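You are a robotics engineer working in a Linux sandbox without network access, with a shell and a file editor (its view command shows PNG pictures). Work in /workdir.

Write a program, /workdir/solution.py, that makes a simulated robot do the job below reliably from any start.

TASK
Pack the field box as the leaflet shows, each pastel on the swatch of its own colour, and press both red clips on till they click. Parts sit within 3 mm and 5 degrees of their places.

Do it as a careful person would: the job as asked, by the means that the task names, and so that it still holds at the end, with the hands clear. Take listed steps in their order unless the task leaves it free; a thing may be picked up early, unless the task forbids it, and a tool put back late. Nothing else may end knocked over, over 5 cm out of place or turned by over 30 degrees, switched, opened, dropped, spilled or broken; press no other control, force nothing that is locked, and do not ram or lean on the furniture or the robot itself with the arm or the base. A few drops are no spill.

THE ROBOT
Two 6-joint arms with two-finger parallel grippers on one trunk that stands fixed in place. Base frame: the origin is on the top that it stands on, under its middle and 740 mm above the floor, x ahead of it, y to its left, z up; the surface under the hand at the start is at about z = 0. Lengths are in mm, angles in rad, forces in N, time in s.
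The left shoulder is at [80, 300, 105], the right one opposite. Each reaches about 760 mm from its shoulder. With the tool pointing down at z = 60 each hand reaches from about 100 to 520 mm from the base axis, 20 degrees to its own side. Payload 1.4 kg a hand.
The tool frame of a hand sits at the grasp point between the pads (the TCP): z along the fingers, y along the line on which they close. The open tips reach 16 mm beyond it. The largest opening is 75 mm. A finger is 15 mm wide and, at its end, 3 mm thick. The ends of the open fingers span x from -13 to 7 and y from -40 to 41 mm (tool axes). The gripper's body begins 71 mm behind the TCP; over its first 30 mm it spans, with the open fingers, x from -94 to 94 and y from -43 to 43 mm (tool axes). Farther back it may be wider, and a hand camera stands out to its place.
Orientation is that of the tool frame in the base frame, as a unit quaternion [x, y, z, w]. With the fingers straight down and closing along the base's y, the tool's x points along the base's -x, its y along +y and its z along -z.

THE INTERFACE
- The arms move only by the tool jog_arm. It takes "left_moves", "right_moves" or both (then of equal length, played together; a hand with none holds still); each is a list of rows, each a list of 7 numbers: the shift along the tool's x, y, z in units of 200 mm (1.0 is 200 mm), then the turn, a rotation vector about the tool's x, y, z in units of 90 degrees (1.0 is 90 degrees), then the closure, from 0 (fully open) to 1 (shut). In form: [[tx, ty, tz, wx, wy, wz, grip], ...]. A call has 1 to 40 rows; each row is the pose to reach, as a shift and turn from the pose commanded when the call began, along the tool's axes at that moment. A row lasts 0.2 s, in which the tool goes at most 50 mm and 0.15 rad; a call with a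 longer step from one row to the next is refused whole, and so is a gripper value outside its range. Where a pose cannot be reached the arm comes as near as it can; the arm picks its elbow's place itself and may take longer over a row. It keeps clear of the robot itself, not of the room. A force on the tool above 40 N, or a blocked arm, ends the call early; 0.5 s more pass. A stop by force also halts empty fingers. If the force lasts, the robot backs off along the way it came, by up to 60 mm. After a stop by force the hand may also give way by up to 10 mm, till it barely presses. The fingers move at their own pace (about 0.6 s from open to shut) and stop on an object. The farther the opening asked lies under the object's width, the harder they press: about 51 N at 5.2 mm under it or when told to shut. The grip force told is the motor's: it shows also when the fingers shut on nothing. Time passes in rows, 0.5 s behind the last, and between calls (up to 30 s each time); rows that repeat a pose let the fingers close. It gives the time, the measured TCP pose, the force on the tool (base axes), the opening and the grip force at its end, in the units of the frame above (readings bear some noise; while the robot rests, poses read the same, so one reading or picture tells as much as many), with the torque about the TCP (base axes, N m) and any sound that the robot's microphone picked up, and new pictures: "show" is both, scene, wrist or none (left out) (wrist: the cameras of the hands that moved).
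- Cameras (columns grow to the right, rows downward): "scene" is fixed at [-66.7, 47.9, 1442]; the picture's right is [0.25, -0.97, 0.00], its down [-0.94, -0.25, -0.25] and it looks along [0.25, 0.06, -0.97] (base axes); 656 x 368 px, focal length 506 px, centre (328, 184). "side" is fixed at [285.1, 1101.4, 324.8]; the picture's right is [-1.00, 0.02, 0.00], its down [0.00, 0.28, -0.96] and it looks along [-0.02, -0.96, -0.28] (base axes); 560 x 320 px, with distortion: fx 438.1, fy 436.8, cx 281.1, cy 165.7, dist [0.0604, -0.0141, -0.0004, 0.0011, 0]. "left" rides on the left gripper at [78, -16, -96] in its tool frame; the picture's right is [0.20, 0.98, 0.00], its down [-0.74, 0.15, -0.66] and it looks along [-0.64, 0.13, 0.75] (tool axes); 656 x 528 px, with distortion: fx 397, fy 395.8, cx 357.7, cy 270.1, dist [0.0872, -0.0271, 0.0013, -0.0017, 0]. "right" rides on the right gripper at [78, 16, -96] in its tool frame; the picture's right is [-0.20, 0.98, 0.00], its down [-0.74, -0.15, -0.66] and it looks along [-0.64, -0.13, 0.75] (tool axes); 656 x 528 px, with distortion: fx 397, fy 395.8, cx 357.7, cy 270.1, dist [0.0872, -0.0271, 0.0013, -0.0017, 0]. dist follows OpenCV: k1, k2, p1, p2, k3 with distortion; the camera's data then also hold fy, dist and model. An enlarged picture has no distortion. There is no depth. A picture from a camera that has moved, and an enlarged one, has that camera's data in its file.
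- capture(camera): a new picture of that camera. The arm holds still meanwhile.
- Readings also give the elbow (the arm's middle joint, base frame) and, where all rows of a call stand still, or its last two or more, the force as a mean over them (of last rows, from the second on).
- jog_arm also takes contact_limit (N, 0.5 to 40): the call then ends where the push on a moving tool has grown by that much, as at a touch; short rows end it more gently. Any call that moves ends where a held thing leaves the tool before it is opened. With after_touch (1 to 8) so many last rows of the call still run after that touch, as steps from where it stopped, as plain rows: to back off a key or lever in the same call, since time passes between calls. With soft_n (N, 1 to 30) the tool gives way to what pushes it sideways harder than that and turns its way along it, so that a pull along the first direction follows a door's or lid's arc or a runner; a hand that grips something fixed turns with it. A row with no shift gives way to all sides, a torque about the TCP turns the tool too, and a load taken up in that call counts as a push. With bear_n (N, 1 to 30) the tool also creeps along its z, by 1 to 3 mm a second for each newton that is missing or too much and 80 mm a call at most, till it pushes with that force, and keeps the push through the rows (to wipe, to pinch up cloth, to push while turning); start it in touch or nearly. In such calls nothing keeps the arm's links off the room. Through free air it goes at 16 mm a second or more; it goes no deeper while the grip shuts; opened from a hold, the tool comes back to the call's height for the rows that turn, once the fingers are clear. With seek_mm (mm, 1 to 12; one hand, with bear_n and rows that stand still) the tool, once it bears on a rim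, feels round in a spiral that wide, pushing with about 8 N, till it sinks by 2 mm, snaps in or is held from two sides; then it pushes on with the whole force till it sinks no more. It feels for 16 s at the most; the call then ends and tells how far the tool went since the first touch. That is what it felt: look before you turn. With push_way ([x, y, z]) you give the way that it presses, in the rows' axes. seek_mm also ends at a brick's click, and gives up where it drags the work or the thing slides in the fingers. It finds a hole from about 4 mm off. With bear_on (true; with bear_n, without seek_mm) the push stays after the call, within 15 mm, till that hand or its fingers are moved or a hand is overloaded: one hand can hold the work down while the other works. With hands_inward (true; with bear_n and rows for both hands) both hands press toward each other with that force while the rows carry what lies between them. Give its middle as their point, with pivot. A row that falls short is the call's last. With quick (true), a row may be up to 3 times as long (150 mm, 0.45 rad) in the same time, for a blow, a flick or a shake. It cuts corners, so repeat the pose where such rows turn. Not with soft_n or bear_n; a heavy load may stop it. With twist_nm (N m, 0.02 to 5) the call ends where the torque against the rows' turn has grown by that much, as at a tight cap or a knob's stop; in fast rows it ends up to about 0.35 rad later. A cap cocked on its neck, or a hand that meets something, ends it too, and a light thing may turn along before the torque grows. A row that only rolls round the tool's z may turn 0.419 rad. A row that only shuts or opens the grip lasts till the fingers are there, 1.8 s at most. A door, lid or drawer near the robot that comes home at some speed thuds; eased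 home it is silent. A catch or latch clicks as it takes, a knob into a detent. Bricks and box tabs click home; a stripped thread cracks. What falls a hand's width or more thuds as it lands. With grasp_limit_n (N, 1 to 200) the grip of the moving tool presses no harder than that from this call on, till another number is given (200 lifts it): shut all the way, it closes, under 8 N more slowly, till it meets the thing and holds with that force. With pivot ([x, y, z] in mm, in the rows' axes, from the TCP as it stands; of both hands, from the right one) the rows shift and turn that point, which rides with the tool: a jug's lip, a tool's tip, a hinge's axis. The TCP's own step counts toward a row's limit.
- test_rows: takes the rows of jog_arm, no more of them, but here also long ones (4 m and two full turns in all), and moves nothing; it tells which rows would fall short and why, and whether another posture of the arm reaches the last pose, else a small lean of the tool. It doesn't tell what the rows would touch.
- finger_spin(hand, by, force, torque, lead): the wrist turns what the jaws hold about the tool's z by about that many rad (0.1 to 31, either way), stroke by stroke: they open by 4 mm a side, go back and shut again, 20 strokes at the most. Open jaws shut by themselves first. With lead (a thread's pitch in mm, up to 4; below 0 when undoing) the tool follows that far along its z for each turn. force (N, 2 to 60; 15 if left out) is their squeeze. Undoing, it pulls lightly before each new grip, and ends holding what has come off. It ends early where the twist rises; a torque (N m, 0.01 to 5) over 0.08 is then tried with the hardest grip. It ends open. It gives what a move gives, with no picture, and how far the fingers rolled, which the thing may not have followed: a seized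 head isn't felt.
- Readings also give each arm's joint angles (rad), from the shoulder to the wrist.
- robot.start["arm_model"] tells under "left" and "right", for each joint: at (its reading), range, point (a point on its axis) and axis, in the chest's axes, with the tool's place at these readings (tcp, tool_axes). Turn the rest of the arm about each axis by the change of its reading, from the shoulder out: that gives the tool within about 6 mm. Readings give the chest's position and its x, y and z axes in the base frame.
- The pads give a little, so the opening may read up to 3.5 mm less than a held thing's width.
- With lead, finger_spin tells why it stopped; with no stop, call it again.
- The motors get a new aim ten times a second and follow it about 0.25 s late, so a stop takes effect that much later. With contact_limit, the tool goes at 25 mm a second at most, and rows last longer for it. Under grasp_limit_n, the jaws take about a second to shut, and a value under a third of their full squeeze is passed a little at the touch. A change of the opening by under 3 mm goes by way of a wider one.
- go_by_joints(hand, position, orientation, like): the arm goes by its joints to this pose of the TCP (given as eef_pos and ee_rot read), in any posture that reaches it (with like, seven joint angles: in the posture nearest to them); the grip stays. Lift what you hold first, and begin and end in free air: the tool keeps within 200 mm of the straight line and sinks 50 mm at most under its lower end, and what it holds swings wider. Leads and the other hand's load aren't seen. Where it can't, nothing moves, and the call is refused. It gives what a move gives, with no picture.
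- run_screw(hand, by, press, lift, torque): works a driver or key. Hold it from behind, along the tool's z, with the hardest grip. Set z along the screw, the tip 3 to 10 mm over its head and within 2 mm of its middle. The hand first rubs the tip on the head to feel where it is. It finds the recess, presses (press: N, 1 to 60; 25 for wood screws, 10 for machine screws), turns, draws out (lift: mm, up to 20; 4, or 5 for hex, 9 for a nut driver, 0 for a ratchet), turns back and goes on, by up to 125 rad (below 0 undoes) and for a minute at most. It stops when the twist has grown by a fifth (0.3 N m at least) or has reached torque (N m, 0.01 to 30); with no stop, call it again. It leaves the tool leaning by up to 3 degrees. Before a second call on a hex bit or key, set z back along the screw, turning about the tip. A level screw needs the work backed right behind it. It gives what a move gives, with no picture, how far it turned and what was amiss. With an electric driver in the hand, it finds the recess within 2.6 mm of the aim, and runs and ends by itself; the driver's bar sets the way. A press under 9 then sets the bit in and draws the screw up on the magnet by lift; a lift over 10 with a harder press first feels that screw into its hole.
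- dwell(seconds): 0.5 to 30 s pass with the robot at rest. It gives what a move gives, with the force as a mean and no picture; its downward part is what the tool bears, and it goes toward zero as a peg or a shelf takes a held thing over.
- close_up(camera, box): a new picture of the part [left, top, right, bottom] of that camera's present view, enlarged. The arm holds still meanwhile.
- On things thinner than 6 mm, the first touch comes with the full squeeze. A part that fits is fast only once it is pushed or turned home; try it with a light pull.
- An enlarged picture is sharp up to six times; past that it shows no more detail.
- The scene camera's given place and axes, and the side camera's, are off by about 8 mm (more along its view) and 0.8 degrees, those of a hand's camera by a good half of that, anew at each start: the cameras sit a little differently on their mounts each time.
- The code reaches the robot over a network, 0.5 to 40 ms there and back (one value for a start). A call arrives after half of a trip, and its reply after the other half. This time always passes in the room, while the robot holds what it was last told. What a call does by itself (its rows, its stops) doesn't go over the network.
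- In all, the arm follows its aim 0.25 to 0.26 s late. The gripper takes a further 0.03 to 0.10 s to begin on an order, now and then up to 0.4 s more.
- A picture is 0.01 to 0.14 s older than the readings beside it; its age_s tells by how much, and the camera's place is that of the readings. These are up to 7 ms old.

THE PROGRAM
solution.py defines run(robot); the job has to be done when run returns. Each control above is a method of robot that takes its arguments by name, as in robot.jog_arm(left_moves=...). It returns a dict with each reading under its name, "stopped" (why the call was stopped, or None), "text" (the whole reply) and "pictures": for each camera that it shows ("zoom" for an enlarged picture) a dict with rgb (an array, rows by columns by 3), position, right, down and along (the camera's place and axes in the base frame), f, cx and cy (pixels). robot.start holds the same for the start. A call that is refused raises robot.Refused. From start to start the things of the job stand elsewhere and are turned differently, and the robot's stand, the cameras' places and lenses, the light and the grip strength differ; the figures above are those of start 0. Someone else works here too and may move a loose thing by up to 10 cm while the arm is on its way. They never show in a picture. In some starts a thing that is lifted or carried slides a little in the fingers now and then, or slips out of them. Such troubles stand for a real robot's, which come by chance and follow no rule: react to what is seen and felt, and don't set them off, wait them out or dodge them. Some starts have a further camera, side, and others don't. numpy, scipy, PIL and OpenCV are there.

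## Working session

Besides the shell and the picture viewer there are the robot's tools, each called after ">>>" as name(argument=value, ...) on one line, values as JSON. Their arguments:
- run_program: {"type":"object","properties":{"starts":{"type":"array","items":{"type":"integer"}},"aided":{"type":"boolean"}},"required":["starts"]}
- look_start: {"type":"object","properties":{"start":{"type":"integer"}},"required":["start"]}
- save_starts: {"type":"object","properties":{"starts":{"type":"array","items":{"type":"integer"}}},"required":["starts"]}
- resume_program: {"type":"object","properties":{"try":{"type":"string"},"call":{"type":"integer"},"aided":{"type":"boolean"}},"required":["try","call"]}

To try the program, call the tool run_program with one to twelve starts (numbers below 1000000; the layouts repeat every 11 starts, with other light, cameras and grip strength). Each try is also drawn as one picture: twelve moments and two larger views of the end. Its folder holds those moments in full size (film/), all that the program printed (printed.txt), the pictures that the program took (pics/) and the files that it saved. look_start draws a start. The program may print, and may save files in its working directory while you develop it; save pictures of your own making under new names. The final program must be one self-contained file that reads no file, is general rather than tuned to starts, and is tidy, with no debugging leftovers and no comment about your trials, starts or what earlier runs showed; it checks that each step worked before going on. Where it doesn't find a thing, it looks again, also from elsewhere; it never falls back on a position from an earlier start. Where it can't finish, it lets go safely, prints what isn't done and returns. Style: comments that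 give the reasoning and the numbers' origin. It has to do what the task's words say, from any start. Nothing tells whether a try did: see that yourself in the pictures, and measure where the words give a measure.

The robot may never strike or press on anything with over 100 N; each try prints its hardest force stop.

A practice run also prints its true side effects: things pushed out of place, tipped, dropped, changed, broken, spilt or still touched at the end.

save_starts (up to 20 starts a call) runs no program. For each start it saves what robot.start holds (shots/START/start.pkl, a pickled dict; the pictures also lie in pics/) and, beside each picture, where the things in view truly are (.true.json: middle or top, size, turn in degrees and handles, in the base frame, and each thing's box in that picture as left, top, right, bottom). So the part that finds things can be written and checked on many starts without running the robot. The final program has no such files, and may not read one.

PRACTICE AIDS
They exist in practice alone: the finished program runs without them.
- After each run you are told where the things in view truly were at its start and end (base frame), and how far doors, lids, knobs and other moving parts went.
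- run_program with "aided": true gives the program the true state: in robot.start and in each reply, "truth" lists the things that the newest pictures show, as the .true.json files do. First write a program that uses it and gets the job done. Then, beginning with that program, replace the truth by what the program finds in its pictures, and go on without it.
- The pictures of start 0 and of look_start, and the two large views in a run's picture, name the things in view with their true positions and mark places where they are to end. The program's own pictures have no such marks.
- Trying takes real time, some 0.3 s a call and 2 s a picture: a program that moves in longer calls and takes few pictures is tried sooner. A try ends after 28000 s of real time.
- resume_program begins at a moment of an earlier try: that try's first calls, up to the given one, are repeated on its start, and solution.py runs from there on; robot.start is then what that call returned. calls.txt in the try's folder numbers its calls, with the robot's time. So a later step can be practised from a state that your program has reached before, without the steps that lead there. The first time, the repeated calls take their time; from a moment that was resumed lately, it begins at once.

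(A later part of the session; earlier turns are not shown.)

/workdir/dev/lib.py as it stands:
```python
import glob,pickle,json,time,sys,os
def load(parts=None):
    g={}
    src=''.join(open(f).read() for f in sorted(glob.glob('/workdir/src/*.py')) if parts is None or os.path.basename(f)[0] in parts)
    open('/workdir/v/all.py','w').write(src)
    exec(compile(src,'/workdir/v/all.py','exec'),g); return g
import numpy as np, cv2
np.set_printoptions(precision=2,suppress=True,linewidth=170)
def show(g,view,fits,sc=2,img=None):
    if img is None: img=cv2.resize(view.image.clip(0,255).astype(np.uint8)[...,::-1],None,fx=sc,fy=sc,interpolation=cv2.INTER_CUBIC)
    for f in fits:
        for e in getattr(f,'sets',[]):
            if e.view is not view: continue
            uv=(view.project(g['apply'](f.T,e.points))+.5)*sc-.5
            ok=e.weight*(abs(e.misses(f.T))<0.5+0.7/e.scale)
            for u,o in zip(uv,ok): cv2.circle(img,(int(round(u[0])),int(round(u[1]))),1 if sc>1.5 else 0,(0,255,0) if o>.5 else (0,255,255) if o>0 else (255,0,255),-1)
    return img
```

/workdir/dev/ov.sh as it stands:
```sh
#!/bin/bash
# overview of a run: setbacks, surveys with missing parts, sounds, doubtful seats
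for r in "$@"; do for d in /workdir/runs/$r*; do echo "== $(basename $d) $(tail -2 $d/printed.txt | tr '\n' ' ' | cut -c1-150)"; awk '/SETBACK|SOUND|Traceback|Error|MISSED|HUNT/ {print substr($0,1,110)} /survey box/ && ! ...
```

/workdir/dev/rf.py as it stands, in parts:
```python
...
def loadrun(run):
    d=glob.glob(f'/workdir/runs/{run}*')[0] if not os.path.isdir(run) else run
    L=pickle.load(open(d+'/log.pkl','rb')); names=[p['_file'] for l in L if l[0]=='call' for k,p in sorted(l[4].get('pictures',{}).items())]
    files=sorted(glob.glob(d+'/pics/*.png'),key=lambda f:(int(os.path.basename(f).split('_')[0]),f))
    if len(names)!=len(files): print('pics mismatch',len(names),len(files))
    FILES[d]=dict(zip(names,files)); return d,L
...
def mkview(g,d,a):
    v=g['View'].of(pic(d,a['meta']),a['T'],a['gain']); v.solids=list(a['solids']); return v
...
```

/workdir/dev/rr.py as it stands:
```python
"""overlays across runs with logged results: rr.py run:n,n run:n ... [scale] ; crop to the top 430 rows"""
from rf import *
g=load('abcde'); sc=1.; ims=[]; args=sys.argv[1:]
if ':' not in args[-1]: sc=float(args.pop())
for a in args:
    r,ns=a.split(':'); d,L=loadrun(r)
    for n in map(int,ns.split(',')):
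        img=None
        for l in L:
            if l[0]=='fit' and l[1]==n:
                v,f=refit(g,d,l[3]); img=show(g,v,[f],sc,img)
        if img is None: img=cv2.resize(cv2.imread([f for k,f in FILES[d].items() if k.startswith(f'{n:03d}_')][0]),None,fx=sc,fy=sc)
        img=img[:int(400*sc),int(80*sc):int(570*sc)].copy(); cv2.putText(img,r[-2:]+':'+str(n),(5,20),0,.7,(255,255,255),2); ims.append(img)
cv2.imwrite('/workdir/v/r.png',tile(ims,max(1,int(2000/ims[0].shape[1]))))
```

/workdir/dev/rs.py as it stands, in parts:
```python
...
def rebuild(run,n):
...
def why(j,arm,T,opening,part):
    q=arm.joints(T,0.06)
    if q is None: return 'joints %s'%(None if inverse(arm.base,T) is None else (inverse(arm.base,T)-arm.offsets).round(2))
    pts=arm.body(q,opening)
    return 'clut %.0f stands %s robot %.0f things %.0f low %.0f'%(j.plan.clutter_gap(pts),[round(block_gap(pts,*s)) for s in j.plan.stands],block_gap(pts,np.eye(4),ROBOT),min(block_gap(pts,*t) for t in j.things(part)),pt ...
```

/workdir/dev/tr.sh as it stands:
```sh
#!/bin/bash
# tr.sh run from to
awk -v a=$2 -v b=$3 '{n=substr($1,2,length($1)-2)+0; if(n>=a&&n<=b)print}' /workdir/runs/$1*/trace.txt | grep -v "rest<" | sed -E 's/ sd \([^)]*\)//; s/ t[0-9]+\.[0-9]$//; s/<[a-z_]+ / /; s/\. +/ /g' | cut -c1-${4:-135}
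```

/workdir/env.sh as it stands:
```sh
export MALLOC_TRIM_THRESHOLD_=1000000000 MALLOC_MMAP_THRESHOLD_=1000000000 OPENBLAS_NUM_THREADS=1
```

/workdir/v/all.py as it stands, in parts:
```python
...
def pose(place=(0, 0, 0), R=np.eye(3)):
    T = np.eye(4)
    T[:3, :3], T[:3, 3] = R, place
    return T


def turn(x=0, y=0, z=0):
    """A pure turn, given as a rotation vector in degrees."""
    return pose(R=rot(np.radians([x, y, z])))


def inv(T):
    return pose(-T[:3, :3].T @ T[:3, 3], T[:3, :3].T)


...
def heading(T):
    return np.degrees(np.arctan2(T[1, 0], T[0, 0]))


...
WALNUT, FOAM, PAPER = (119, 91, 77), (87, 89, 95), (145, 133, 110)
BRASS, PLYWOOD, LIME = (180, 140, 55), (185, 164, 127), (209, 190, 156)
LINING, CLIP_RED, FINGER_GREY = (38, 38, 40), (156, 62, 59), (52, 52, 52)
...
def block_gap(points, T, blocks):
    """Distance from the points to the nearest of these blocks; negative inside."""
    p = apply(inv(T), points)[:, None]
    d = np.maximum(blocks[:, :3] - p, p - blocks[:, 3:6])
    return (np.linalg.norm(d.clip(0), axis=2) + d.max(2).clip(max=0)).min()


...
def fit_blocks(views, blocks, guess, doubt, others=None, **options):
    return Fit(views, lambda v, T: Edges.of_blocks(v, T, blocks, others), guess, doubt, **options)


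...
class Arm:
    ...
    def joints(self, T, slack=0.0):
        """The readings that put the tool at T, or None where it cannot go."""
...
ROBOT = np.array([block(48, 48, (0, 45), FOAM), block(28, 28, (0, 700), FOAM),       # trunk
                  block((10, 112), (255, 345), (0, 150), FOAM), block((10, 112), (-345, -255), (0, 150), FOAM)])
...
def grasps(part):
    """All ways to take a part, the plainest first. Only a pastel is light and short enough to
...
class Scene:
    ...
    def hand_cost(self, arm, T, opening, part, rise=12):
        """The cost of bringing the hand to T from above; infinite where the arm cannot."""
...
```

View /workdir/start0/pics/000_scene.png

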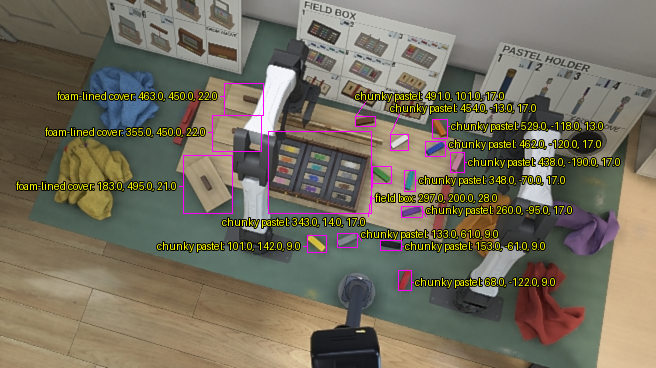

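```bash
cd /workdir; dev/tr.sh 016_start2 706 745 150; echo; dev/tr.sh 016_start2 895 935 150
```

```text
[706] l rise n3 at [230 96 98.] err (-1.6 -1.8 -1.3 | 0.1 0.2 -0.4) F [-0 -0 -1.] w52.2 t2087
[707] l inspect n9 at [233 96 99.] err (0.1 -0.5 0.3 | -0.1 -0.1 -0.1) F [ 0 0 -0.] w75.0 t2089
[707]   fit see_box sup 0.74 n298 d (-1.1 0.5 -0.9 | 0.1 0.2 0.2)
[707]   fit inspect sup 0.98 n235 d (-1.4 -0.5 -0.0 | -0.0 -0.2 -0.3)
[707]   fit inspect sup 0.98 n236 d (-1.5 -0.6 0.1 | -0.1 -0.5 -0.4)
[707] SEATED cover 2 1.7
[707] PACK clip 1
[707] CHOOSE clip 1 right at [ 292 -177 6.] side 90 pitch 0 cost 0.0 open 64 room 49.3
[710] r pick n28 at [ 292 -177 99.] err (-0.2 0.2 -0.3 | -0.0 0.3 -0.1) F [ 0 -0 -0.] w64.3 t2102
[710]   fit sight sup 0.85 n221 d (-3.7 -3.7 -1.0 | 1.7 0.2 0.2)
[711] r pick n10 at [ 288 -183 62.] err (-1.1 -0.6 -0.3 | 0.0 -0.1 -0.1) F [-1 -0 -1.] w64.3 t2105
[711]   fit sight sup 0.70 n214 d (0.9 0.2 -1.8 | 0.1 0.0 -0.1)
[712] r pick n11 at [ 290 -182 43.] err (0.2 -0.2 1.1 | 0.0 0.1 0.1) F [-0 -1 0.] w64.3 t2108
[713] r grip n2 at [ 290 -181 43.] err (0.1 1.4 1.0 | 0.2 -0.2 0.2) F [1 0 4.] w49.2 t2108
[715] r insert n24 at [278 89 123.] err (-0.7 -0.4 -0.5 | -0.1 0.1 -0.1) F [-1 -1 -1.] w49.2 t2116
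[715]   fit see_load sup 0.82 n207 d (-0.2 0.1 -2.4 | -1.0 0.6 0.3)
[715]   fit see_box sup 0.73 n368 d (-1.6 -0.3 1.7 | 0.2 -0.0 -0.2)
[716] r lower n11 at [282 89 87.] err (1.0 0.1 -2.9 | -0.3 -0.0 0.3) F [ 0 1 -0.] w49.2 t2120
[716]   fit see_load sup 0.67 n207 d (0.1 -0.1 -0.0 | 0.1 0.2 0.2)
[716]   fit see_load sup 0.67 n207 d (0.1 -0.1 -0.0 | 0.2 0.2 0.2)
[716]   fit see_box sup 0.73 n217 d (3.2 2.6 -0.1 | -0.1 -0.0 -1.2)
[717] r lower n9 at [276 87 89.] err (-0.3 0.9 0.9 | 0.1 -0.2 0.1) F [-0 0 0.] w49.2 t2122
[717]   fit see_load sup 0.58 n205 d (0.1 0.3 0.3 | 3.2 0.1 -0.0)
[717]   fit see_load sup 0.82 n207 d (0.1 -0.1 0.1 | -0.2 0.2 0.1)
[717]   fit see_box sup 0.68 n277 d (-1.9 -0.3 0.3 | -0.1 -0.3 0.1)
[718] r lower n9 at [278 85 88.] err (-0.8 -0.0 -0.3 | -0.0 -0.0 0.1) F [-0 -1 -1.] w49.2 t2125
[718]   fit see_load sup 0.81 n207 d (-0.0 0.2 -0.1 | -0.1 -0.1 -0.1)
[718]   fit see_box sup 0.70 n276 d (1.3 0.3 0.1 | -0.1 -0.4 0.0)
[719] r lower n9 at [280 85 89.] err (1.8 -0.9 0.5 | 0.1 0.2 -0.2) F [-0 0 0.] w49.2 t2128
[719]   fit see_load sup 0.80 n207 d (-0.0 -0.0 -0.0 | -0.0 -0.0 -0.0)
[719]   fit see_box sup 0.73 n226 d (0.5 0.0 -0.5 | -0.1 -0.1 -0.3)
[720] r lower n13 at [277 85 85.] err (-0.7 -0.4 18.7 | 1.1 -0.9 0.0) F [0 0 6.] w49.2 t2131
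[720]   fit see_load sup 0.82 n207 d (0.0 0.0 0.0 | 0.1 0.1 0.0)
[720]   fit see_box sup 0.75 n225 d (-0.2 -0.3 -1.0 | -0.0 -0.2 -0.2)
[720] MISSED clip 1 0.5 19.8
[721] r lower n10 at [277 85 88.] err (-0.1 -0.9 0.5 | -0.2 -0.0 -0.2) F [ 0 0 -2.] w49.2 t2134
[721]   fit see_load sup 0.82 n207 d (0.1 -0.1 0.1 | 0.0 0.1 0.1)
[721]   fit see_box sup 0.76 n309 d (-3.1 -1.1 0.9 | 0.1 -0.2 1.5)
[722] r lower n9 at [280 88 87.] err (-1.0 0.8 -1.9 | -0.0 0.2 0.1) F [-2 -3 -2.] w49.2 t2137
[722]   fit see_load sup 0.80 n207 d (-0.0 0.1 -0.1 | -0.2 -0.0 -0.1)
[722]   fit see_box sup 0.79 n273 d (0.8 -0.3 1.1 | 0.2 -0.2 0.1)
[723] r lower n9 at [281 88 91.] err (0.4 0.2 1.6 | 0.2 -0.2 -0.1) F [1 1 1.] w49.2 t2140
[723]   fit see_load sup 0.81 n207 d (-0.1 0.1 -0.1 | 0.1 -0.1 -0.0)
[723]   fit see_box sup 0.80 n279 d (0.5 -0.5 1.5 | 0.2 -0.2 0.2)
[724] r lower n9 at [280 88 89.] err (0.7 -0.6 -0.5 | -0.1 -0.1 -0.2) F [-2 -4 -2.] w49.2 t2143
[724]   fit see_load sup 0.80 n207 d (-0.0 -0.0 0.0 | -0.0 -0.0 -0.0)
[724]   fit see_box sup 0.79 n277 d (-1.0 0.6 1.0 | 0.2 -0.2 -0.1)
[725] r lower n25 at [280 89 70.] err (-0.9 0.5 2.1 | 0.0 0.4 0.2) F [ 0 -1 0.] w49.2 t2148
[725]   fit see_load sup 0.82 n206 d (-0.0 0.2 -0.1 | 0.6 -0.1 -0.1)
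[725]   fit see_box sup 0.57 n194 d (-2.6 1.0 -0.6 | -0.0 -0.2 -1.3)
[725] MISSED clip 1 6.6 2.7
[726] r lower n10 at [282 86 89.] err (-1.0 0.6 0.8 | 0.1 0.2 0.2) F [-1 -1 -1.] w49.2 t2151
[726]   fit see_load sup 0.75 n207 d (-0.1 -0.1 0.0 | -0.2 -0.1 -0.1)
[726]   fit see_box sup 0.72 n222 d (5.8 0.3 -0.0 | -0.1 -0.1 -0.0)
[727] r lower n9 at [277 86 87.] err (0.7 0.3 -1.2 | 0.2 -0.1 0.1) F [ 2 2 -0.] w49.2 t2154
[727]   fit see_load sup 0.82 n207 d (0.0 -0.0 0.0 | -0.2 0.0 0.1)
[727]   fit see_box sup 0.75 n222 d (-0.1 -0.3 0.2 | -0.1 -0.1 -0.1)
[728] r lower n25 at [278 84 81.] err (0.0 -1.9 13.5 | 0.5 -0.5 -0.2) F [ 0 -1 4.] w49.2 t2160
[728]   fit see_load sup 0.82 n207 d (-0.0 -0.1 0.0 | 0.2 -0.0 -0.1)
[728]   fit see_box sup 0.70 n212 d (0.5 -0.3 -0.4 | -0.2 -0.4 0.0)
[728] MISSED clip 1 2.2 13.9
[730] r set_down n25 at [ 161 -100 126.] err (-0.7 0.1 1.8 | -0.0 0.1 0.2) F [1 0 0.] w49.2 t2168
[730]   fit see_load sup 0.92 n207 d (-0.2 0.1 0.1 | 0.1 0.0 0.0)
[731] r set_down n10 at [162 -99 39.] err (0.1 1.0 2.1 | 0.2 -0.1 -0.0) F [ 0 -0 1.] w49.2 t2171
[732] r grip n2 at [162 -99 39.] err (0.1 1.0 2.1 | 0.2 -0.1 -0.0) F [ 1 -1 -0.] w57.9 t2172
[733] r rise n4 at [ 162 -100 100.] err (-0.0 0.1 1.0 | -0.2 -0.0 0.2) F [ 1 -1 -1.] w57.9 t2173
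[733] CHOOSE clip 1 left at [ 160 -100 0.] side 90 pitch 0 cost 0.0 open 64 room 35.5
[738] l pick n33 at [162 -99 99.] err (1.2 1.1 0.4 | -0.0 -0.0 -0.1) F [0 0 0.] w64.1 t2198
[738]   fit sight sup 0.88 n221 d (2.6 1.2 -3.1 | 1.4 0.1 0.2)
[739] l pick n10 at [159 -98 54.] err (-1.5 -0.6 0.2 | -0.0 -0.0 -0.1) F [-1 -2 -0.] w64.1 t2201
[739]   fit sight sup 0.97 n214 d (0.2 0.6 -0.5 | 0.1 0.6 0.1)
[740] l pick n11 at [160 -96 35.] err (0.2 0.4 0.6 | -0.0 -0.1 0.1) F [ 0 0 -1.] w64.1 t2204
[741] l grip n2 at [159 -98 35.] err (-1.2 -1.2 0.6 | -0.2 -0.1 0.0) F [ 0 -4 0.] w49.2 t2205
[743] l insert n35 at [277 90 122.] err (0.8 0.2 -0.9 | 0.0 0.3 -0.2) F [ 0 -1 -2.] w49.2 t2214
[743]   fit see_load sup 0.87 n205 d (0.4 -0.5 -0.8 | 0.7 -0.7 -0.1)
[743]   fit see_box sup 0.90 n311 d (1.0 -0.8 -1.5 | 0.0 -1.0 -0.3)
[744] l lower n11 at [278 91 85.] err (-0.4 0.6 0.6 | 0.0 -0.3 0.2) F [ 0 -0 -2.] w49.2 t2218
[744]   fit see_load sup 0.92 n205 d (0.1 0.1 -0.0 | 0.1 0.1 0.0)
[744]   fit see_box sup 0.74 n165 d (-2.9 0.3 -0.8 | -0.1 -0.0 0.6)
[744] SETBACK the box is not where it was
[745] l grip n2 at [278 91 85.] err (-0.2 0.5 0.0 | 0.0 -0.2 0.2) F [-1 0 -1.] w49.2 t2219

[899] survey box [234.6  95 0 ] 172.5 missing []
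[899] PACK clip 2
[899] CHOOSE clip 2 left at [341 658 -0.] side 90 pitch -10 cost 0.7 open 64 room 32.4
[901] l pick n28 at [342 654 98.] err (-0.1 -0.7 1.1 | -0.1 -0.2 -0.3) F [ 0 -0 1.] w64.0 t2679
[901]   fit sight sup 0.81 n222 d (2.5 3.8 -6.6 | 0.3 0.0 -0.1)
[902] l pick n10 at [343 658 53.] err (-1.2 -0.4 3.0 | 0.2 -0.2 0.3) F [-0 0 0.] w64.0 t2682
[902]   fit sight sup 0.90 n220 d (-0.3 0.6 0.2 | 0.0 -0.6 -0.2)
[903] l pick n11 at [347 659 31.] err (2.6 0.1 -0.1 | 0.4 -0.0 -0.1) F [1 1 1.] w64.0 t2684
[904] l grip n2 at [345 659 32.] err (0.9 0.3 0.2 | 0.2 -0.1 0.1) F [ 0 -1 0.] w49.0 t2685
[906] l insert n36 at [186 102 118.] err (1.0 1.1 -1.1 | 0.4 0.2 0.1) F [ 1 -0 1.] w49.2 t2694
[906]   fit see_load sup 0.81 n209 d (0.1 -0.1 0.1 | -1.1 0.0 -0.1)
[906]   fit see_box sup 0.78 n323 d (1.3 -1.4 1.9 | 0.2 -1.3 -0.1)
[907] l lower n11 at [186 104 84.] err (0.8 1.6 0.1 | 0.1 0.0 0.1) F [ 0 0 -1.] w49.2 t2697
[907]   fit see_load sup 0.85 n210 d (-0.1 -0.1 0.1 | 0.9 -0.1 -0.1)
[907]   fit see_box sup 0.74 n257 d (1.8 -1.8 -0.3 | 0.0 0.2 0.7)
[908] l lower n9 at [182 104 79.] err (0.5 -0.6 -0.9 | -0.1 -0.2 -0.2) F [-0 -1 0.] w49.2 t2700
[908]   fit see_load sup 0.84 n209 d (0.1 0.0 0.0 | -0.8 0.0 0.0)
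[908]   fit see_box sup 0.61 n252 d (5.8 2.5 2.2 | 0.1 -0.0 0.1)
[909] l lower n9 at [174 102 83.] err (-1.1 -0.8 0.5 | -0.0 0.3 0.1) F [-1 0 -2.] w49.2 t2702
[909]   fit see_load sup 0.84 n209 d (0.0 0.1 -0.1 | 0.0 0.1 0.1)
[909]   fit see_box sup 0.81 n199 d (-0.4 -0.6 2.3 | 0.1 0.0 0.1)
[910] l lower n13 at [176 102 79.] err (-0.3 -0.5 17.9 | -0.9 -0.8 -0.3) F [-2 -2 15.] w49.0 t2706
[910]   fit see_load sup 0.84 n208 d (-0.2 -0.0 0.3 | -0.0 0.7 0.1)
[910]   fit see_box sup 0.78 n200 d (0.0 -0.7 1.3 | 0.1 -0.1 0.2)
[910] MISSED clip 2 1.6 17.9
[911] l lower n10 at [176 104 81.] err (-0.2 0.6 -0.8 | 0.1 -0.1 -0.2) F [ 0 -0 -0.] w49.0 t2708
[911]   fit see_load sup 0.82 n208 d (-0.0 0.0 -0.0 | 0.1 -0.0 -0.0)
[911]   fit see_box sup 0.75 n205 d (0.3 0.6 2.0 | 0.1 -0.1 -0.1)
[912] l lower n25 at [176 103 80.] err (0.1 -0.7 18.8 | -0.7 -1.1 -0.0) F [-1 0 16.] w49.0 t2714
[912]   fit see_load sup 0.88 n208 d (-0.1 -0.1 0.1 | 0.1 0.1 -0.0)
[912]   fit see_box sup 0.75 n196 d (-0.4 0.5 1.5 | 0.1 -0.2 0.1)
[912] MISSED clip 2 0.7 18.8
[913] l lower n10 at [175 102 82.] err (-1.0 -0.7 0.1 | 0.0 -0.0 0.0) F [ 1 1 -1.] w49.0 t2717
[913]   fit see_load sup 0.87 n209 d (-0.0 0.0 -0.0 | 0.1 -0.1 -0.0)
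[913]   fit see_box sup 0.72 n203 d (-2.7 -1.7 -0.2 | 0.1 0.3 -0.6)
[914] l lower n9 at [180 104 80.] err (1.1 -0.4 0.2 | -0.3 -0.2 0.1) F [ 0 -0 1.] w49.0 t2720
[914]   fit see_load sup 0.87 n208 d (0.1 0.1 -0.1 | -0.0 0.1 0.2)
[914]   fit see_box sup 0.74 n199 d (2.4 1.2 2.0 | 0.1 -0.1 0.3)
[915] l lower n9 at [177 104 82.] err (0.3 0.5 -0.5 | 0.1 0.1 -0.0) F [ 0 0 -0.] w49.0 t2723
[915]   fit see_load sup 0.89 n209 d (0.0 -0.1 0.1 | 0.4 -0.0 -0.0)
[915]   fit see_box sup 0.73 n200 d (0.3 -0.2 2.0 | 0.0 -0.0 0.1)
[916] l lower n25 at [177 103 80.] err (-0.2 -0.5 18.8 | -0.5 -1.0 -0.3) F [-2 -3 15.] w49.0 t2728
[916]   fit see_load sup 0.85 n208 d (-0.0 0.1 -0.0 | -0.5 0.0 -0.0)
[916]   fit see_box sup 0.77 n201 d (-0.3 -0.5 1.4 | 0.0 -0.1 0.2)
[916] MISSED clip 2 1.7 18.5
[918] l set_down n37 at [301 261 118.] err (-1.2 -0.8 -0.4 | -0.1 0.4 0.1) F [ 0 0 -0.] w49.0 t2738
[918]   fit see_load sup 0.78 n208 d (0.0 -0.1 -0.0 | -0.8 -0.1 0.0)
[919] l set_down n9 at [303 263 43.] err (0.8 0.7 1.0 | 0.2 -0.4 -0.0) F [-1 0 0.] w49.0 t2740
[920] l grip n2 at [303 263 43.] err (1.2 0.3 1.0 | 0.2 -0.5 -0.1) F [-0 -0 -0.] w57.8 t2741
[921] l rise n4 at [303 262 95.] err (0.6 -0.5 -1.3 | 0.3 -0.1 -0.1) F [ 0 -0 -0.] w57.8 t2742
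[921] CHOOSE clip 2 left at [300 260 8.] side 90 pitch 0 cost 0.0 open 64 room 44.1
[922] l pick n11 at [301 261 97.] err (0.8 -0.1 1.1 | -0.1 -0.3 -0.1) F [ 0 0 -1.] w64.0 t2745
[922]   fit sight sup 0.86 n221 d (-1.3 -1.5 -5.8 | -0.1 -1.0 -0.9)
[923] l pick n10 at [303 260 59.] err (0.4 -1.1 0.1 | 0.0 -0.3 0.1) F [ 1 -0 -0.] w64.0 t2748
[923]   fit sight sup 0.84 n214 d (0.4 -0.4 0.2 | 0.2 0.0 0.0)
[924] l pick n11 at [304 262 40.] err (0.8 0.6 -1.0 | 0.2 0.1 0.1) F [ 0 -2 -0.] w64.0 t2751
[925] l grip n2 at [303 262 41.] err (0.1 0.7 -0.1 | -0.1 0.2 -0.1) F [ 1 -2 0.] w48.8 t2752
[927] l insert n36 at [178 104 121.] err (-0.2 0.6 1.2 | 0.0 -0.1 -0.1) F [ 1 -0 -0.] w48.8 t2760
[927]   fit see_load sup 0.85 n205 d (0.0 0.4 0.3 | 1.5 0.1 0.3)
[927]   fit see_box sup 0.79 n371 d (-8.2 1.7 -0.0 | 0.0 -0.9 -1.0)
[928] l lower n11 at [188 102 82.] err (0.4 1.1 0.1 | 0.2 0.1 -0.2) F [-0 0 -1.] w48.8 t2763
[928]   fit see_load sup 0.86 n205 d (0.0 0.1 0.0 | 0.2 0.1 0.0)
[928]   fit see_box sup 0.68 n201 d (1.2 -1.5 1.7 | -0.1 -0.3 0.5)
[929] l lower n9 at [186 103 81.] err (-0.3 0.6 -1.3 | -0.0 -0.0 0.1) F [ 1 1 -1.] w48.8 t2766
[929]   fit see_load sup 0.89 n205 d (-0.0 -0.2 0.2 | 0.3 -0.1 -0.1)
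[929]   fit see_box sup 0.50 n306 d (8.4 0.5 1.9 | -0.1 -0.0 -0.0)
[929] SETBACK the box is not where it was
[930] l grip n2 at [186 103 83.] err (0.4 0.5 -0.1 | -0.1 -0.0 0.3) F [-0 0 -1.] w48.8 t2767
[934] PACK clip 2
```

```bash
cd /workdir; dev/ov.sh 016_start5 016_start6 016_start8 | grep -v "fingers missed" | cut -c1-110 | head -90
```

```text
== 016_start5 not done: ['green pastel', 'brown pastel', 'cover 1', 'cover 2', 'cover 3', 'clip 1', 'clip 2'] 
[131] SETBACK the yellow pastel is not in the fingers as it should be
[172] SETBACK the yellow pastel is not in the fingers as it should be
[176] SETBACK the yellow pastel is not where it was
[185] SETBACK no arm gets at the purple pastel
[230] MISSED blue pastel 2.5 11.2
[233] MISSED blue pastel 2.5 11.1
[235] MISSED blue pastel 2.3 11.0
[243] SETBACK the left arm fell short of its aim
[274] SETBACK no arm gets at the green pastel
[299] SETBACK no arm gets at the green pastel
[307] SETBACK no arm gets at the green pastel
[327] SETBACK no arm gets at the brown pastel
[352] SETBACK no arm gets at the brown pastel
[360] SETBACK no arm gets at the brown pastel
[368] SETBACK no arm gets at the grey pastel
[411] MISSED white pastel 0.5 6.2
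[416] MISSED white pastel 0.4 6.9
[418] MISSED white pastel 3.8 8.7
[526] SETBACK no arm gets at the green pastel
[589] SETBACK the right arm was stopped: stopped in row 8 (right hand): the held thing left the tool; the comm
[601] SETBACK no arm gets at the brown pastel
[624] SETBACK no arm gets at the brown pastel
[632] SETBACK no arm gets at the brown pastel
[685] MISSED white pastel 4.7 8.4
== 016_start6 not done: ['clip 2'] calls 837 real 3864 cpu 664 
[172] SETBACK the left arm was stopped: stopped in row 8 (left hand): the held thing left the tool; the comman
[278] MISSED teal pastel 2.9 -0.9
[282] MISSED teal pastel 3.0 -1.0
[285] MISSED teal pastel 2.7 -1.4
[375] SEATED brown pastel 2.1
[456] MISSED teal pastel 2.8 -0.3
[460] MISSED teal pastel 2.6 -0.7
[465] MISSED teal pastel 2.6 -0.5
[541] SETBACK the box is not where it was
[552] SETBACK the box is not where it was
[582] SETBACK the box is not where it was
[607] SETBACK the box is not where it was
[633] SETBACK the box is not where it was
[643] SETBACK the box is not where it was
[667] SETBACK the box is not where it was
[693] SETBACK the box is not where it was
[719] SETBACK the box is not where it was
[728] MISSED clip 1 1.1 16.5
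[730] MISSED clip 1 1.7 17.7
[732] MISSED clip 1 3.1 16.8
[759] SETBACK the box is not where it was
[767] SETBACK the box is not where it was
[793] SETBACK the box is not where it was
[819] SETBACK the box is not where it was
== 016_start8 not done: ['purple pastel', 'brown pastel', 'cover 1', 'cover 2', 'cover 3', 'clip 1', 'clip 2']
[49] MISSED divider 1 4.8 5.8
[71] SETBACK the pink pastel is not where it was
[105] SETBACK the left arm was stopped: stopped in row 11 (left hand): the held thing left the tool; the comma
[233] MISSED orange pastel 1.7 10.1
[347] SETBACK the purple pastel is not in the fingers as it should be
[354] SETBACK the purple pastel is not where it was
[368] SETBACK the right arm fell short of its aim
[540] SETBACK the grey pastel is not in the fingers as it should be
[544] SETBACK the right arm fell short of its aim
[544] HUNT grey pastel
[548] HUNT found [307. -87.   7.] [-0. -0. -5.]
[594] SEATED white pastel 5.2
[594] SETBACK the white pastel does not sit right
[638] MISSED yellow pastel 1.3 9.3
[640] MISSED yellow pastel 1.7 9.3
[668] SETBACK the right arm fell short of its aim
[718] SETBACK the right arm fell short of its aim
[730] SETBACK the right arm fell short of its aim
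[747] SETBACK the right arm was stopped: stopped in row 7 (right hand): the held thing left the tool; the comm
```

```bash
cd /workdir/dev; . ../env.sh; python3 rr.py 016_start2:715,717,720,725,726,728,907,908,910,927,929 016_start6:727 1
```

```text
(no output)
```

View /workdir/v/r.png

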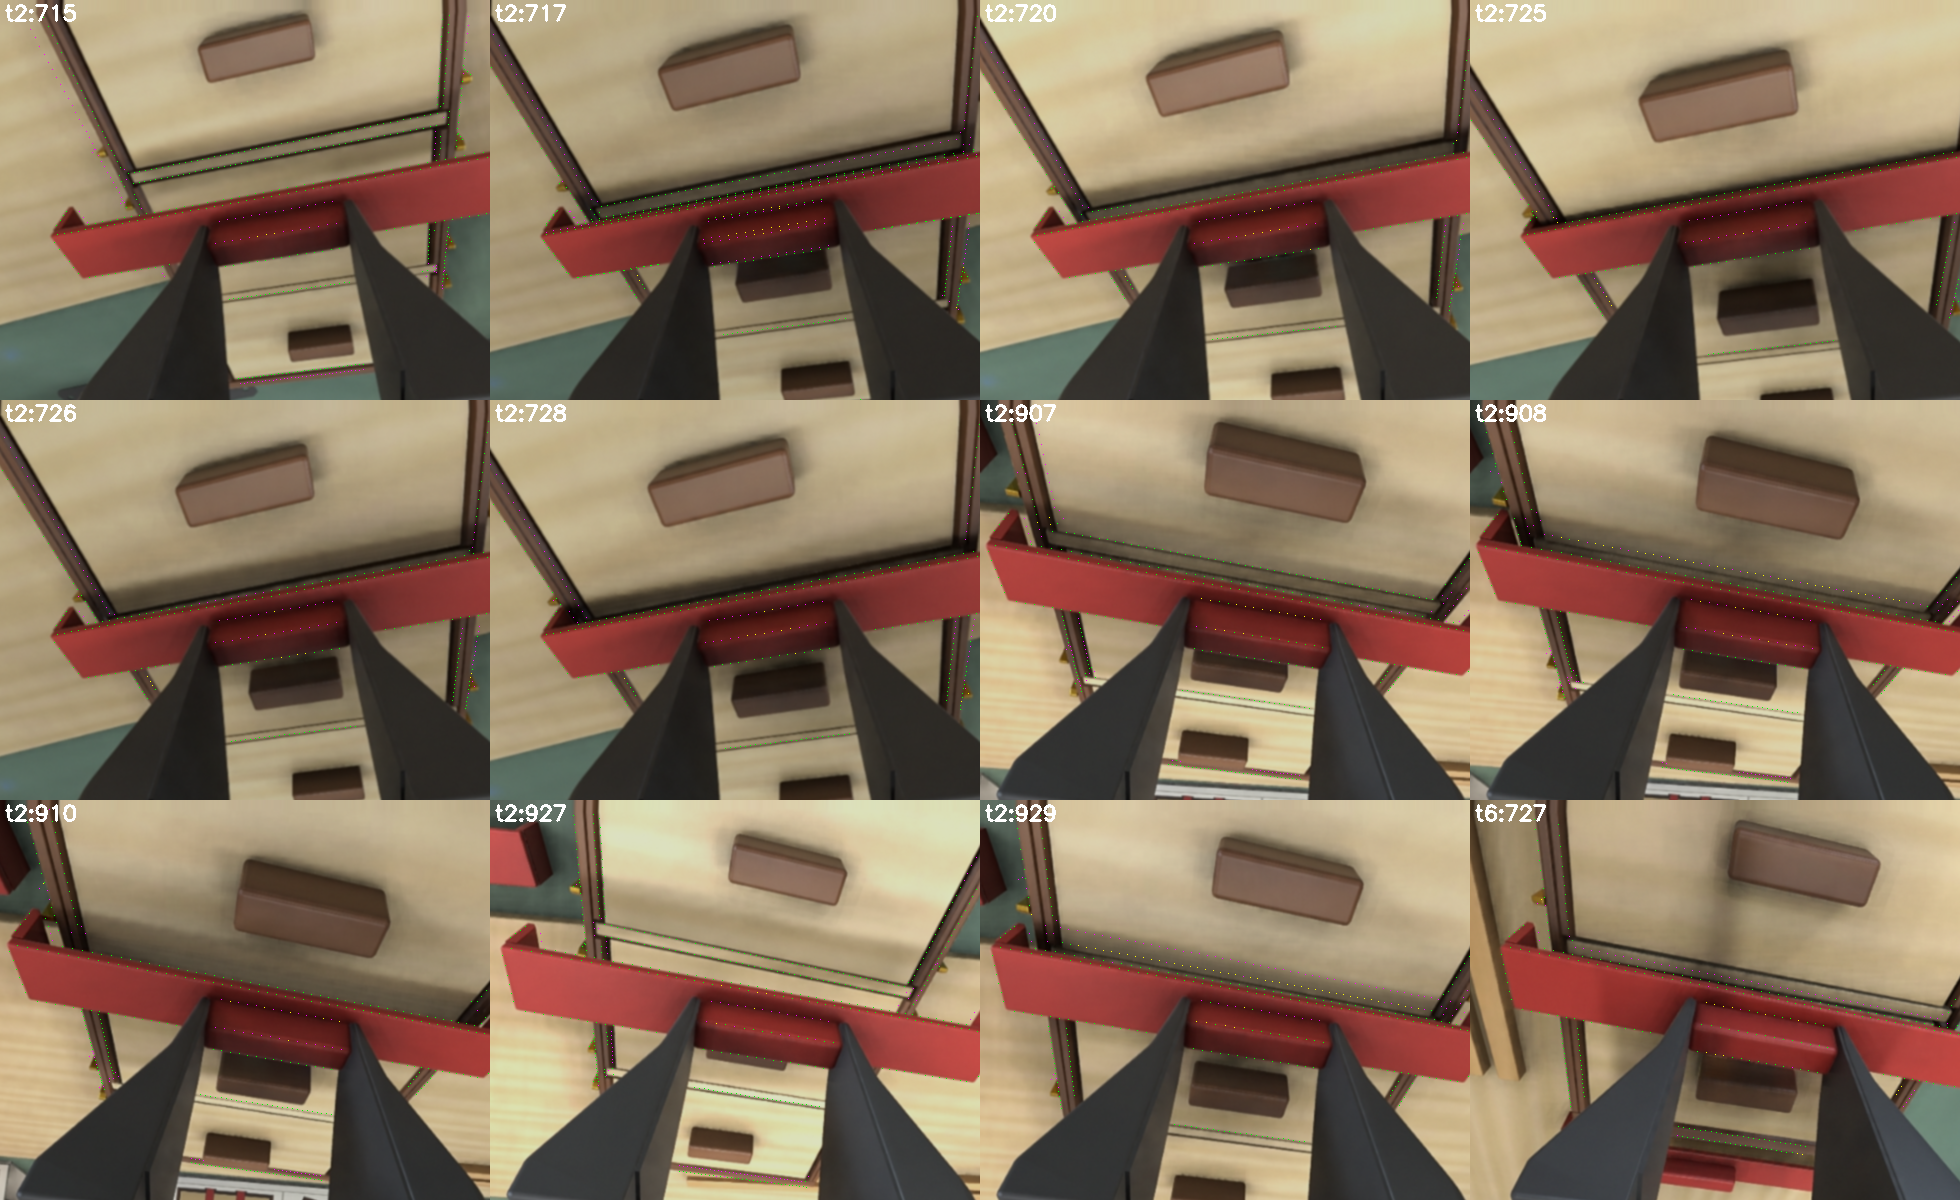

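```bash
cd /workdir/dev; . ../env.sh; cat > t47.py <<'E'
from rf import *
g=load('abcde'); globals().update({k:v for k,v in g.items() if k[0]!='_'})
for run,lo,hi in (('016_start2',715,728),('016_start2',810,842),('016_start2',906,929),('016_start6',720,745)):
    d,L=loadrun(run); prev=None
    for l in L:
        if l[0]=='fit' and lo<=l[1]<=hi and l[2].startswith('see_box'):
            a=l[3]; v=mkview(g,d,a); o=a['others']
            cov=o[(o[:,6:9]==PLYWOOD).all(1)|(o[:,6:9]==LINING).all(1)|((o[:,6:9]==WALNUT).all(1))]
            rest=np.array([b for b in o if not any((b==c).all() for c in cov)])
            dd=a['doubt'].copy(); dd[:2]=4
            f=fit_blocks([v],np.vstack([a['blocks'],cov]),a['guess'],dd,rest)
            sd=np.sqrt(np.diag(np.linalg.inv(f.sure+np.diag(dd**-2.))))
            print(run[-1],l[1],'old',a['out'][:3,3].round(1),'%.1f %.2f'%(heading(a['out']),a['support']),'new',f.T[:3,3].round(1),'%.1f %.2f n%d'%(heading(f.T),f.support,f.count),sd[:3].round(2))
E
python3 t47.py
```

```text
2 715 old [235.5  96.4   4.4] 172.2 0.73 new [236.   96.6   5. ] 172.2 0.70 n762 [0.13 0.12 0.16]
2 716 old [232.1  94.3   2.5] 171.1 0.73 new [235.5  95.2   4.4] 172.8 0.58 n499 [0.2  0.11 0.16]
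2 717 old [233.9  94.3   3.1] 171.2 0.68 new [232.8  94.8   1.4] 172.2 0.68 n631 [0.13 0.09 0.13]
2 718 old [232.6  94.2   2.8] 171.2 0.70 new [234.3  95.7   4.4] 172.5 0.63 n623 [0.16 0.11 0.16]
2 719 old [232.1  94.2   2.3] 170.9 0.73 new [231.6  94.4   1. ] 171.8 0.55 n545 [0.23 0.1  0.18]
2 720 old [232.4  94.5   1.7] 170.8 0.75 new [235.4  95.6   3.8] 172.4 0.64 n639 [0.14 0.11 0.15]
2 721 old [235.6  95.    3.7] 172.3 0.76 new [235.9  95.1   4.3] 172.3 0.62 n637 [0.15 0.11 0.16]
2 722 old [234.8  95.5   3.8] 172.4 0.79 new [235.1  95.6   4.1] 172.3 0.66 n584 [0.16 0.12 0.16]
2 723 old [234.3  96.    4.3] 172.5 0.80 new [234.2  95.9   4.2] 172.5 0.63 n595 [0.16 0.12 0.17]
2 724 old [235.2  95.3   3.8] 172.4 0.79 new [235.7  95.5   4.5] 172.3 0.66 n593 [0.16 0.12 0.16]
2 725 old [237.7  93.9   2.2] 171.1 0.57 new [233.5  95.4   3.3] 172.9 0.48 n447 [0.31 0.11 0.17]
2 726 old [231.9  94.5   2.6] 171.0 0.72 new [235.   95.4   4.2] 172.8 0.59 n524 [0.21 0.1  0.16]
2 727 old [232.   94.8   2.9] 170.9 0.75 new [232.2  95.    1.6] 172.2 0.67 n600 [0.13 0.09 0.13]
2 728 old [231.6  95.2   2.3] 171.0 0.70 new [234.7  95.8   3.8] 172.7 0.58 n547 [0.2  0.1  0.15]
2 810 old [227.8  94.8  -0. ] 172.9 0.80 new [231.9  95.    1.8] 172.3 0.66 n395 [0.16 0.11 0.13]
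2 811 old [233.   94.6   1.2] 172.2 0.87 new [232.6  94.5   1.3] 172.1 0.76 n711 [0.12 0.09 0.13]
2 812 old [230.4  94.5   0.9] 172.7 0.81 new [228.5  94.7   0.1] 172.3 0.62 n474 [0.29 0.11 0.16]
2 813 old [232.3  94.6   1.2] 172.2 0.81 new [231.7  94.5   1. ] 172.2 0.66 n580 [0.14 0.09 0.13]
2 814 old [232.5  94.2   0.5] 172.3 0.84 new [232.   94.1   0.4] 172.2 0.69 n604 [0.13 0.09 0.13]
2 815 old [233.4  92.7  -1.9] 172.9 0.58 new [235.3  93.5  -0.9] 172.1 0.46 n457 [0.18 0.11 0.14]
2 816 old [228.5  94.6  -0.2] 172.8 0.80 new [228.7  95.    0. ] 172.3 0.59 n497 [0.27 0.11 0.16]
2 817 old [228.7  94.8  -0.1] 172.8 0.82 new [231.4  94.8   0.8] 172.3 0.66 n582 [0.13 0.09 0.13]
2 818 old [231.1  95.4   1.4] 173.0 0.74 new [231.6  95.    0.7] 172.3 0.65 n558 [0.16 0.09 0.13]
2 829 old [232.6  95.6   1.7] 172.3 0.79 new [232.4  95.5   2.1] 172.3 0.78 n762 [0.11 0.09 0.14]
2 830 old [232.6  94.8   1.1] 172.2 0.83 new [231.9  94.7   0.8] 172.2 0.65 n578 [0.14 0.09 0.13]
2 831 old [229.4  94.9   0.1] 172.6 0.86 new [230.2  95.1   0.6] 172.1 0.62 n489 [0.25 0.09 0.15]
2 832 old [228.9  94.5  -0.4] 172.7 0.86 new [231.4  94.5   0.6] 172.1 0.68 n601 [0.13 0.09 0.13]
2 833 old [226.9  94.8  -0.5] 173.0 0.80 new [231.3  95.1   1.6] 172.3 0.68 n393 [0.16 0.1  0.13]
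2 834 old [229.2  94.4  -0.1] 172.8 0.67 new [232.2  94.5   1.3] 172.2 0.69 n597 [0.12 0.09 0.13]
2 835 old [233.   94.7   1.7] 172.3 0.82 new [232.4  94.6   1.5] 172.3 0.71 n590 [0.13 0.09 0.12]
2 836 old [233.2  94.7   1.3] 172.2 0.87 new [232.6  94.7   1.3] 172.1 0.73 n604 [0.13 0.09 0.13]
2 837 old [229.9  94.7   0.2] 172.6 0.82 new [235.3  94.   -0.8] 172.2 0.47 n428 [0.17 0.11 0.14]
2 838 old [231.1  95.4   1.2] 172.4 0.83 new [230.3  95.4   1.1] 172.4 0.74 n592 [0.13 0.09 0.13]
2 839 old [232.2  94.9   1. ] 172.4 0.85 new [231.6  94.8   0.9] 172.3 0.72 n601 [0.13 0.09 0.13]
2 840 old [230.4  94.2  -0.8] 172.5 0.86 new [232.8  94.3   0.2] 172.0 0.69 n607 [0.13 0.09 0.13]
2 841 old [229.2  94.7  -0.4] 172.7 0.84 new [231.8  94.7   0.7] 172.2 0.67 n578 [0.13 0.09 0.13]
2 842 old [226.6  94.8  -0.7] 173.1 0.80 new [231.2  95.1   1.4] 172.4 0.66 n395 [0.17 0.1  0.13]
2 906 old [233.4  96.5   1.9] 172.3 0.78 new [233.8  95.9   1. ] 172.2 0.71 n610 [0.15 0.08 0.15]
2 907 old [231.9  98.6  -0.3] 173.0 0.74 new [234.6  96.    1.8] 172.6 0.79 n500 [0.16 0.09 0.12]
2 908 old [225.8  96.7   2.1] 173.0 0.61 new [233.3  95.3   1.6] 172.4 0.81 n466 [0.17 0.09 0.12]
2 909 old [226.2  97.3   2.3] 173.2 0.81 new [234.1  95.8   1.6] 172.5 0.84 n466 [0.17 0.1  0.12]
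2 910 old [226.3  98.    1.4] 173.4 0.78 new [234.2  96.4   0.7] 172.6 0.82 n444 [0.18 0.1  0.12]
2 911 old [225.8  97.4   2.1] 173.2 0.75 new [233.7  95.9   1.4] 172.5 0.81 n452 [0.18 0.1  0.12]
2 912 old [226.2  96.8   1.6] 173.3 0.75 new [233.9  95.3   1. ] 172.6 0.82 n444 [0.18 0.1  0.12]
2 913 old [229.1  98.2  -0.1] 172.8 0.72 new [233.5  95.2   1.4] 172.3 0.82 n467 [0.17 0.1  0.12]
2 914 old [226.5  97.3   1.9] 173.1 0.74 new [233.9  95.8   1.4] 172.3 0.82 n444 [0.17 0.09 0.12]
2 915 old [226.2  97.6   2.1] 173.1 0.73 new [225.5  97.9   2.5] 173.2 0.48 n511 [0.35 0.12 0.16]
2 916 old [226.4  98.    1.4] 173.3 0.77 new [234.2  96.5   0.8] 172.6 0.81 n443 [0.18 0.1  0.12]
2 927 old [234.4  95.4   0.2] 172.3 0.79 new [233.3  95.8   1. ] 172.2 0.82 n781 [0.12 0.09 0.14]
2 928 old [233.4  97.1   1.7] 172.8 0.68 new [233.3  96.8   1.1] 172.3 0.81 n479 [0.13 0.1  0.12]
2 929 old [224.9  97.6   1.8] 172.8 0.50 new [232.5  96.1   1. ] 172.2 0.79 n477 [0.13 0.1  0.13]
6 725 old [307.9 207.1   6.9] -88.6 0.90 new [308.  207.    6.7] -88.6 0.85 n589 [0.11 0.08 0.2 ]
6 726 old [309.1 210.1   7.1] -89.2 0.87 new [309.5 206.7   7.3] -88.6 0.75 n422 [0.14 0.11 0.2 ]
6 727 old [308.2 209.7   6.7] -89.3 0.66 new [308.4 206.1   7.2] -88.7 0.72 n415 [0.14 0.11 0.22]
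6 728 old [308.2 210.    6.5] -89.4 0.84 new [307.4 204.7   9.9] -88.7 0.73 n425 [0.15 0.14 0.25]
6 729 old [308.  209.5   6.7] -89.3 0.66 new [308.2 206.    7. ] -88.7 0.72 n416 [0.14 0.11 0.22]
6 730 old [308.3 209.2   6.5] -89.4 0.85 new [307.5 204.   10.1] -88.7 0.72 n405 [0.15 0.14 0.26]
6 731 old [308.4 209.8   6.7] -89.2 0.74 new [308.7 206.4   7.1] -88.6 0.71 n414 [0.14 0.11 0.23]
6 732 old [310.3 207.5   8.3] -88.1 0.79 new [308.7 205.6   6.6] -88.8 0.71 n424 [0.14 0.12 0.22]
6 742 old [308.  212.5   7.5] -89.1 0.66 new [308.4 205.5   6.7] -88.8 0.84 n788 [0.1  0.08 0.12]
6 743 old [308.4 207.2   8. ] -88.9 0.78 new [308.6 206.6   7.4] -88.7 0.83 n472 [0.13 0.09 0.11]
6 744 old [307.7 212.5   7.8] -89.3 0.62 new [308.  205.8   7.4] -88.9 0.78 n475 [0.16 0.09 0.12]
6 745 old [308.3 206.5   8. ] -89.1 0.77 new [308.5 206.    7.5] -88.8 0.83 n476 [0.13 0.09 0.11]
```

```bash
cd /workdir/dev; . ../env.sh; ./tr.sh 016_start1 126 141 150; cat > t48.py <<'E'
from rs import *
j,by=rebuild('016_start1',130); p=by['yellow pastel']; print(p.T[:3,3],heading(p.T),j.box[:3,3],heading(j.box),p.seat[:3,3])
gr=j.grasps['pastel'][0]
for arm in j.arms:
  for s in (p.seat,p.seat@turn(z=180)):
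    T=j.box@s@inv(gr.held); q=arm.joints(T,0.06); ab=arm.joints(pose((0,0,15.5))@T,0.03)
    links=np.linspace(arm.base, T[:3, 3] + [0, 0, 200], 20)
    print(arm.name,T[:3,3].round(),q,ab,why(j,arm,T,23,p),'links',block_gap(links, np.eye(4), ROBOT[:2]) - 45,j.hand_cost(arm,T,23,p,15.5))
E
python3 t48.py
```

```text
[126] l pick n49 at [341 -52 86.] err (-1.5 0.6 -0.1 | 0.2 0.3 -0.1) F [ 1 -0 0.] w31.4 t428
[126]   fit sight sup 0.99 n75 d (-0.3 -1.8 1.7 | 0.5 -0.7 0.4)
[127] l pick n10 at [341 -53 49.] err (-0.2 -0.3 -0.1 | -0.0 -0.1 -0.1) F [-1 1 0.] w31.4 t431
[127]   fit sight sup 0.95 n75 d (0.7 -0.2 0.9 | 0.5 -0.0 -0.2)
[128] l pick n11 at [341 -53 33.] err (0.5 0.1 -0.9 | 0.0 -0.0 0.1) F [ 1 -1 -0.] w31.4 t434
[129] l grip n2 at [340 -53 33.] err (-0.9 -0.1 -0.9 | 0.1 0.2 -0.1) F [-3 4 -1.] w16.8 t435
[130] l insert n24 at [323 289 94.] err (-0.0 0.5 0.3 | -0.0 0.1 -0.1) F [-1 0 -1.] w16.3 t440
[130]   fit see_load sup 0.78 n38 d (-0.2 -0.2 0.3 | 0.0 -0.3 0.5)
[130]   fit see_box sup 0.80 n1056 d (0.0 -0.4 0.9 | 0.1 0.3 -0.1)
[131] l lower n11 at [322 288 55.] err (-0.8 0.1 -0.4 | 0.1 0.1 0.1) F [-0 0 0.] w16.3 t444
[131]   fit see_load sup 0.96 n37 d (-0.1 0.0 0.1 | -0.3 -0.0 0.2)
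[131]   fit see_box sup 0.73 n853 d (-0.8 -0.2 0.4 | -0.1 0.3 0.2)
[132] l lower n11 at [324 288 45.] err (1.4 -0.3 3.3 | -0.0 -0.2 0.1) F [0 0 2.] w16.3 t447
[132]   fit see_load sup 0.96 n34 d (0.3 -0.2 -0.1 | -0.6 0.3 0.1)
[132]   fit see_box sup 0.70 n750 d (0.5 1.1 0.9 | 0.1 0.2 -0.0)
[132] LOWER orange pastel 0.3 1.7
[133] l grip n2 at [325 288 45.] err (2.8 -0.4 3.3 | -0.1 -0.5 0.1) F [-0 -0 2.] w25.4 t448
[134] l rise n3 at [323 288 84.] err (0.8 -0.7 -1.7 | -0.0 -0.2 0.1) F [ 0 -0 -1.] w25.4 t449
[135] l inspect n15 at [303 324 87.] err (1.4 -0.4 1.1 | -0.3 -0.3 -0.1) F [ 1 0 -1.] w74.4 t453
[135]   fit see_box sup 0.84 n1057 d (-1.1 -0.4 0.6 | -0.0 0.4 0.1)
[135]   fit inspect sup 0.91 n47 d (0.1 0.3 0.1 | -0.1 -0.1 -0.4)
[135]   fit inspect sup 0.98 n47 d (1.1 0.6 -0.9 | 0.9 -0.8 -0.9)
[135] SEATED orange pastel 0.6
[135] PACK yellow pastel
[135] CHOOSE yellow pastel left at [119 50 0.] side 0 pitch 0 cost 0.0 open 31 room 19.6
[137] l pick n36 at [117 52 87.] err (-1.3 0.0 -0.6 | 0.1 0.0 -0.1) F [ 1 -0 -0.] w31.0 t466
[137]   fit sight sup 1.00 n54 d (-1.5 -0.7 0.7 | 0.6 -0.1 0.1)
[138] l pick n10 at [117 52 41.] err (0.1 0.6 0.4 | 0.2 -0.1 0.0) F [ 0 -0 -1.] w31.0 t468
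[138]   fit sight sup 1.00 n54 d (-0.8 0.4 0.2 | 0.6 0.2 -0.1)
[139] l pick n11 at [117 51 24.] err (0.4 -0.6 -0.8 | -0.1 -0.2 0.3) F [-0 -0 0.] w31.0 t471
[140] l grip n2 at [116 51 25.] err (-0.0 -0.3 -0.2 | -0.0 -0.0 0.1) F [ 0 -2 -1.] w16.8 t472
[140] SETBACK no free spot for the yellow pastel
[141] l grip n2 at [116 51 25.] err (-0.3 -0.9 0.2 | -0.1 -0.1 0.0) F [0 0 0.] w16.3 t503
[119.35  49.56   0.32] -20.098799764044195 [303.78 194.03   7.28] -91.25358443069179 [-92.   49.5  12.3]
left [356. 286.  42.] [-0.16  0.17  1.98  1.04 -0.01 -1.37] [-0.16  0.15  1.94  1.1  -0.01 -1.37] clut 153 stands [424, 255, 153, 258, 242, 274] robot 199 things 8 low 27 links 214.3221934196917 1.1207665707503265e-15
left [356. 284.  42.] [ 0.12  0.16  1.99  1.04 -0.01  1.48] [ 0.12  0.14  1.95  1.1  -0.01  1.48] clut 154 stands [442, 256, 154, 259, 213, 275] robot 199 things 8 low 27 links 214.3221934196917 5.7170262555726254e-11
right [356. 286.  42.] None None joints None links 106.6779923461308 inf
right [356. 284.  42.] None None joints None links 106.93682018748495 inf
```

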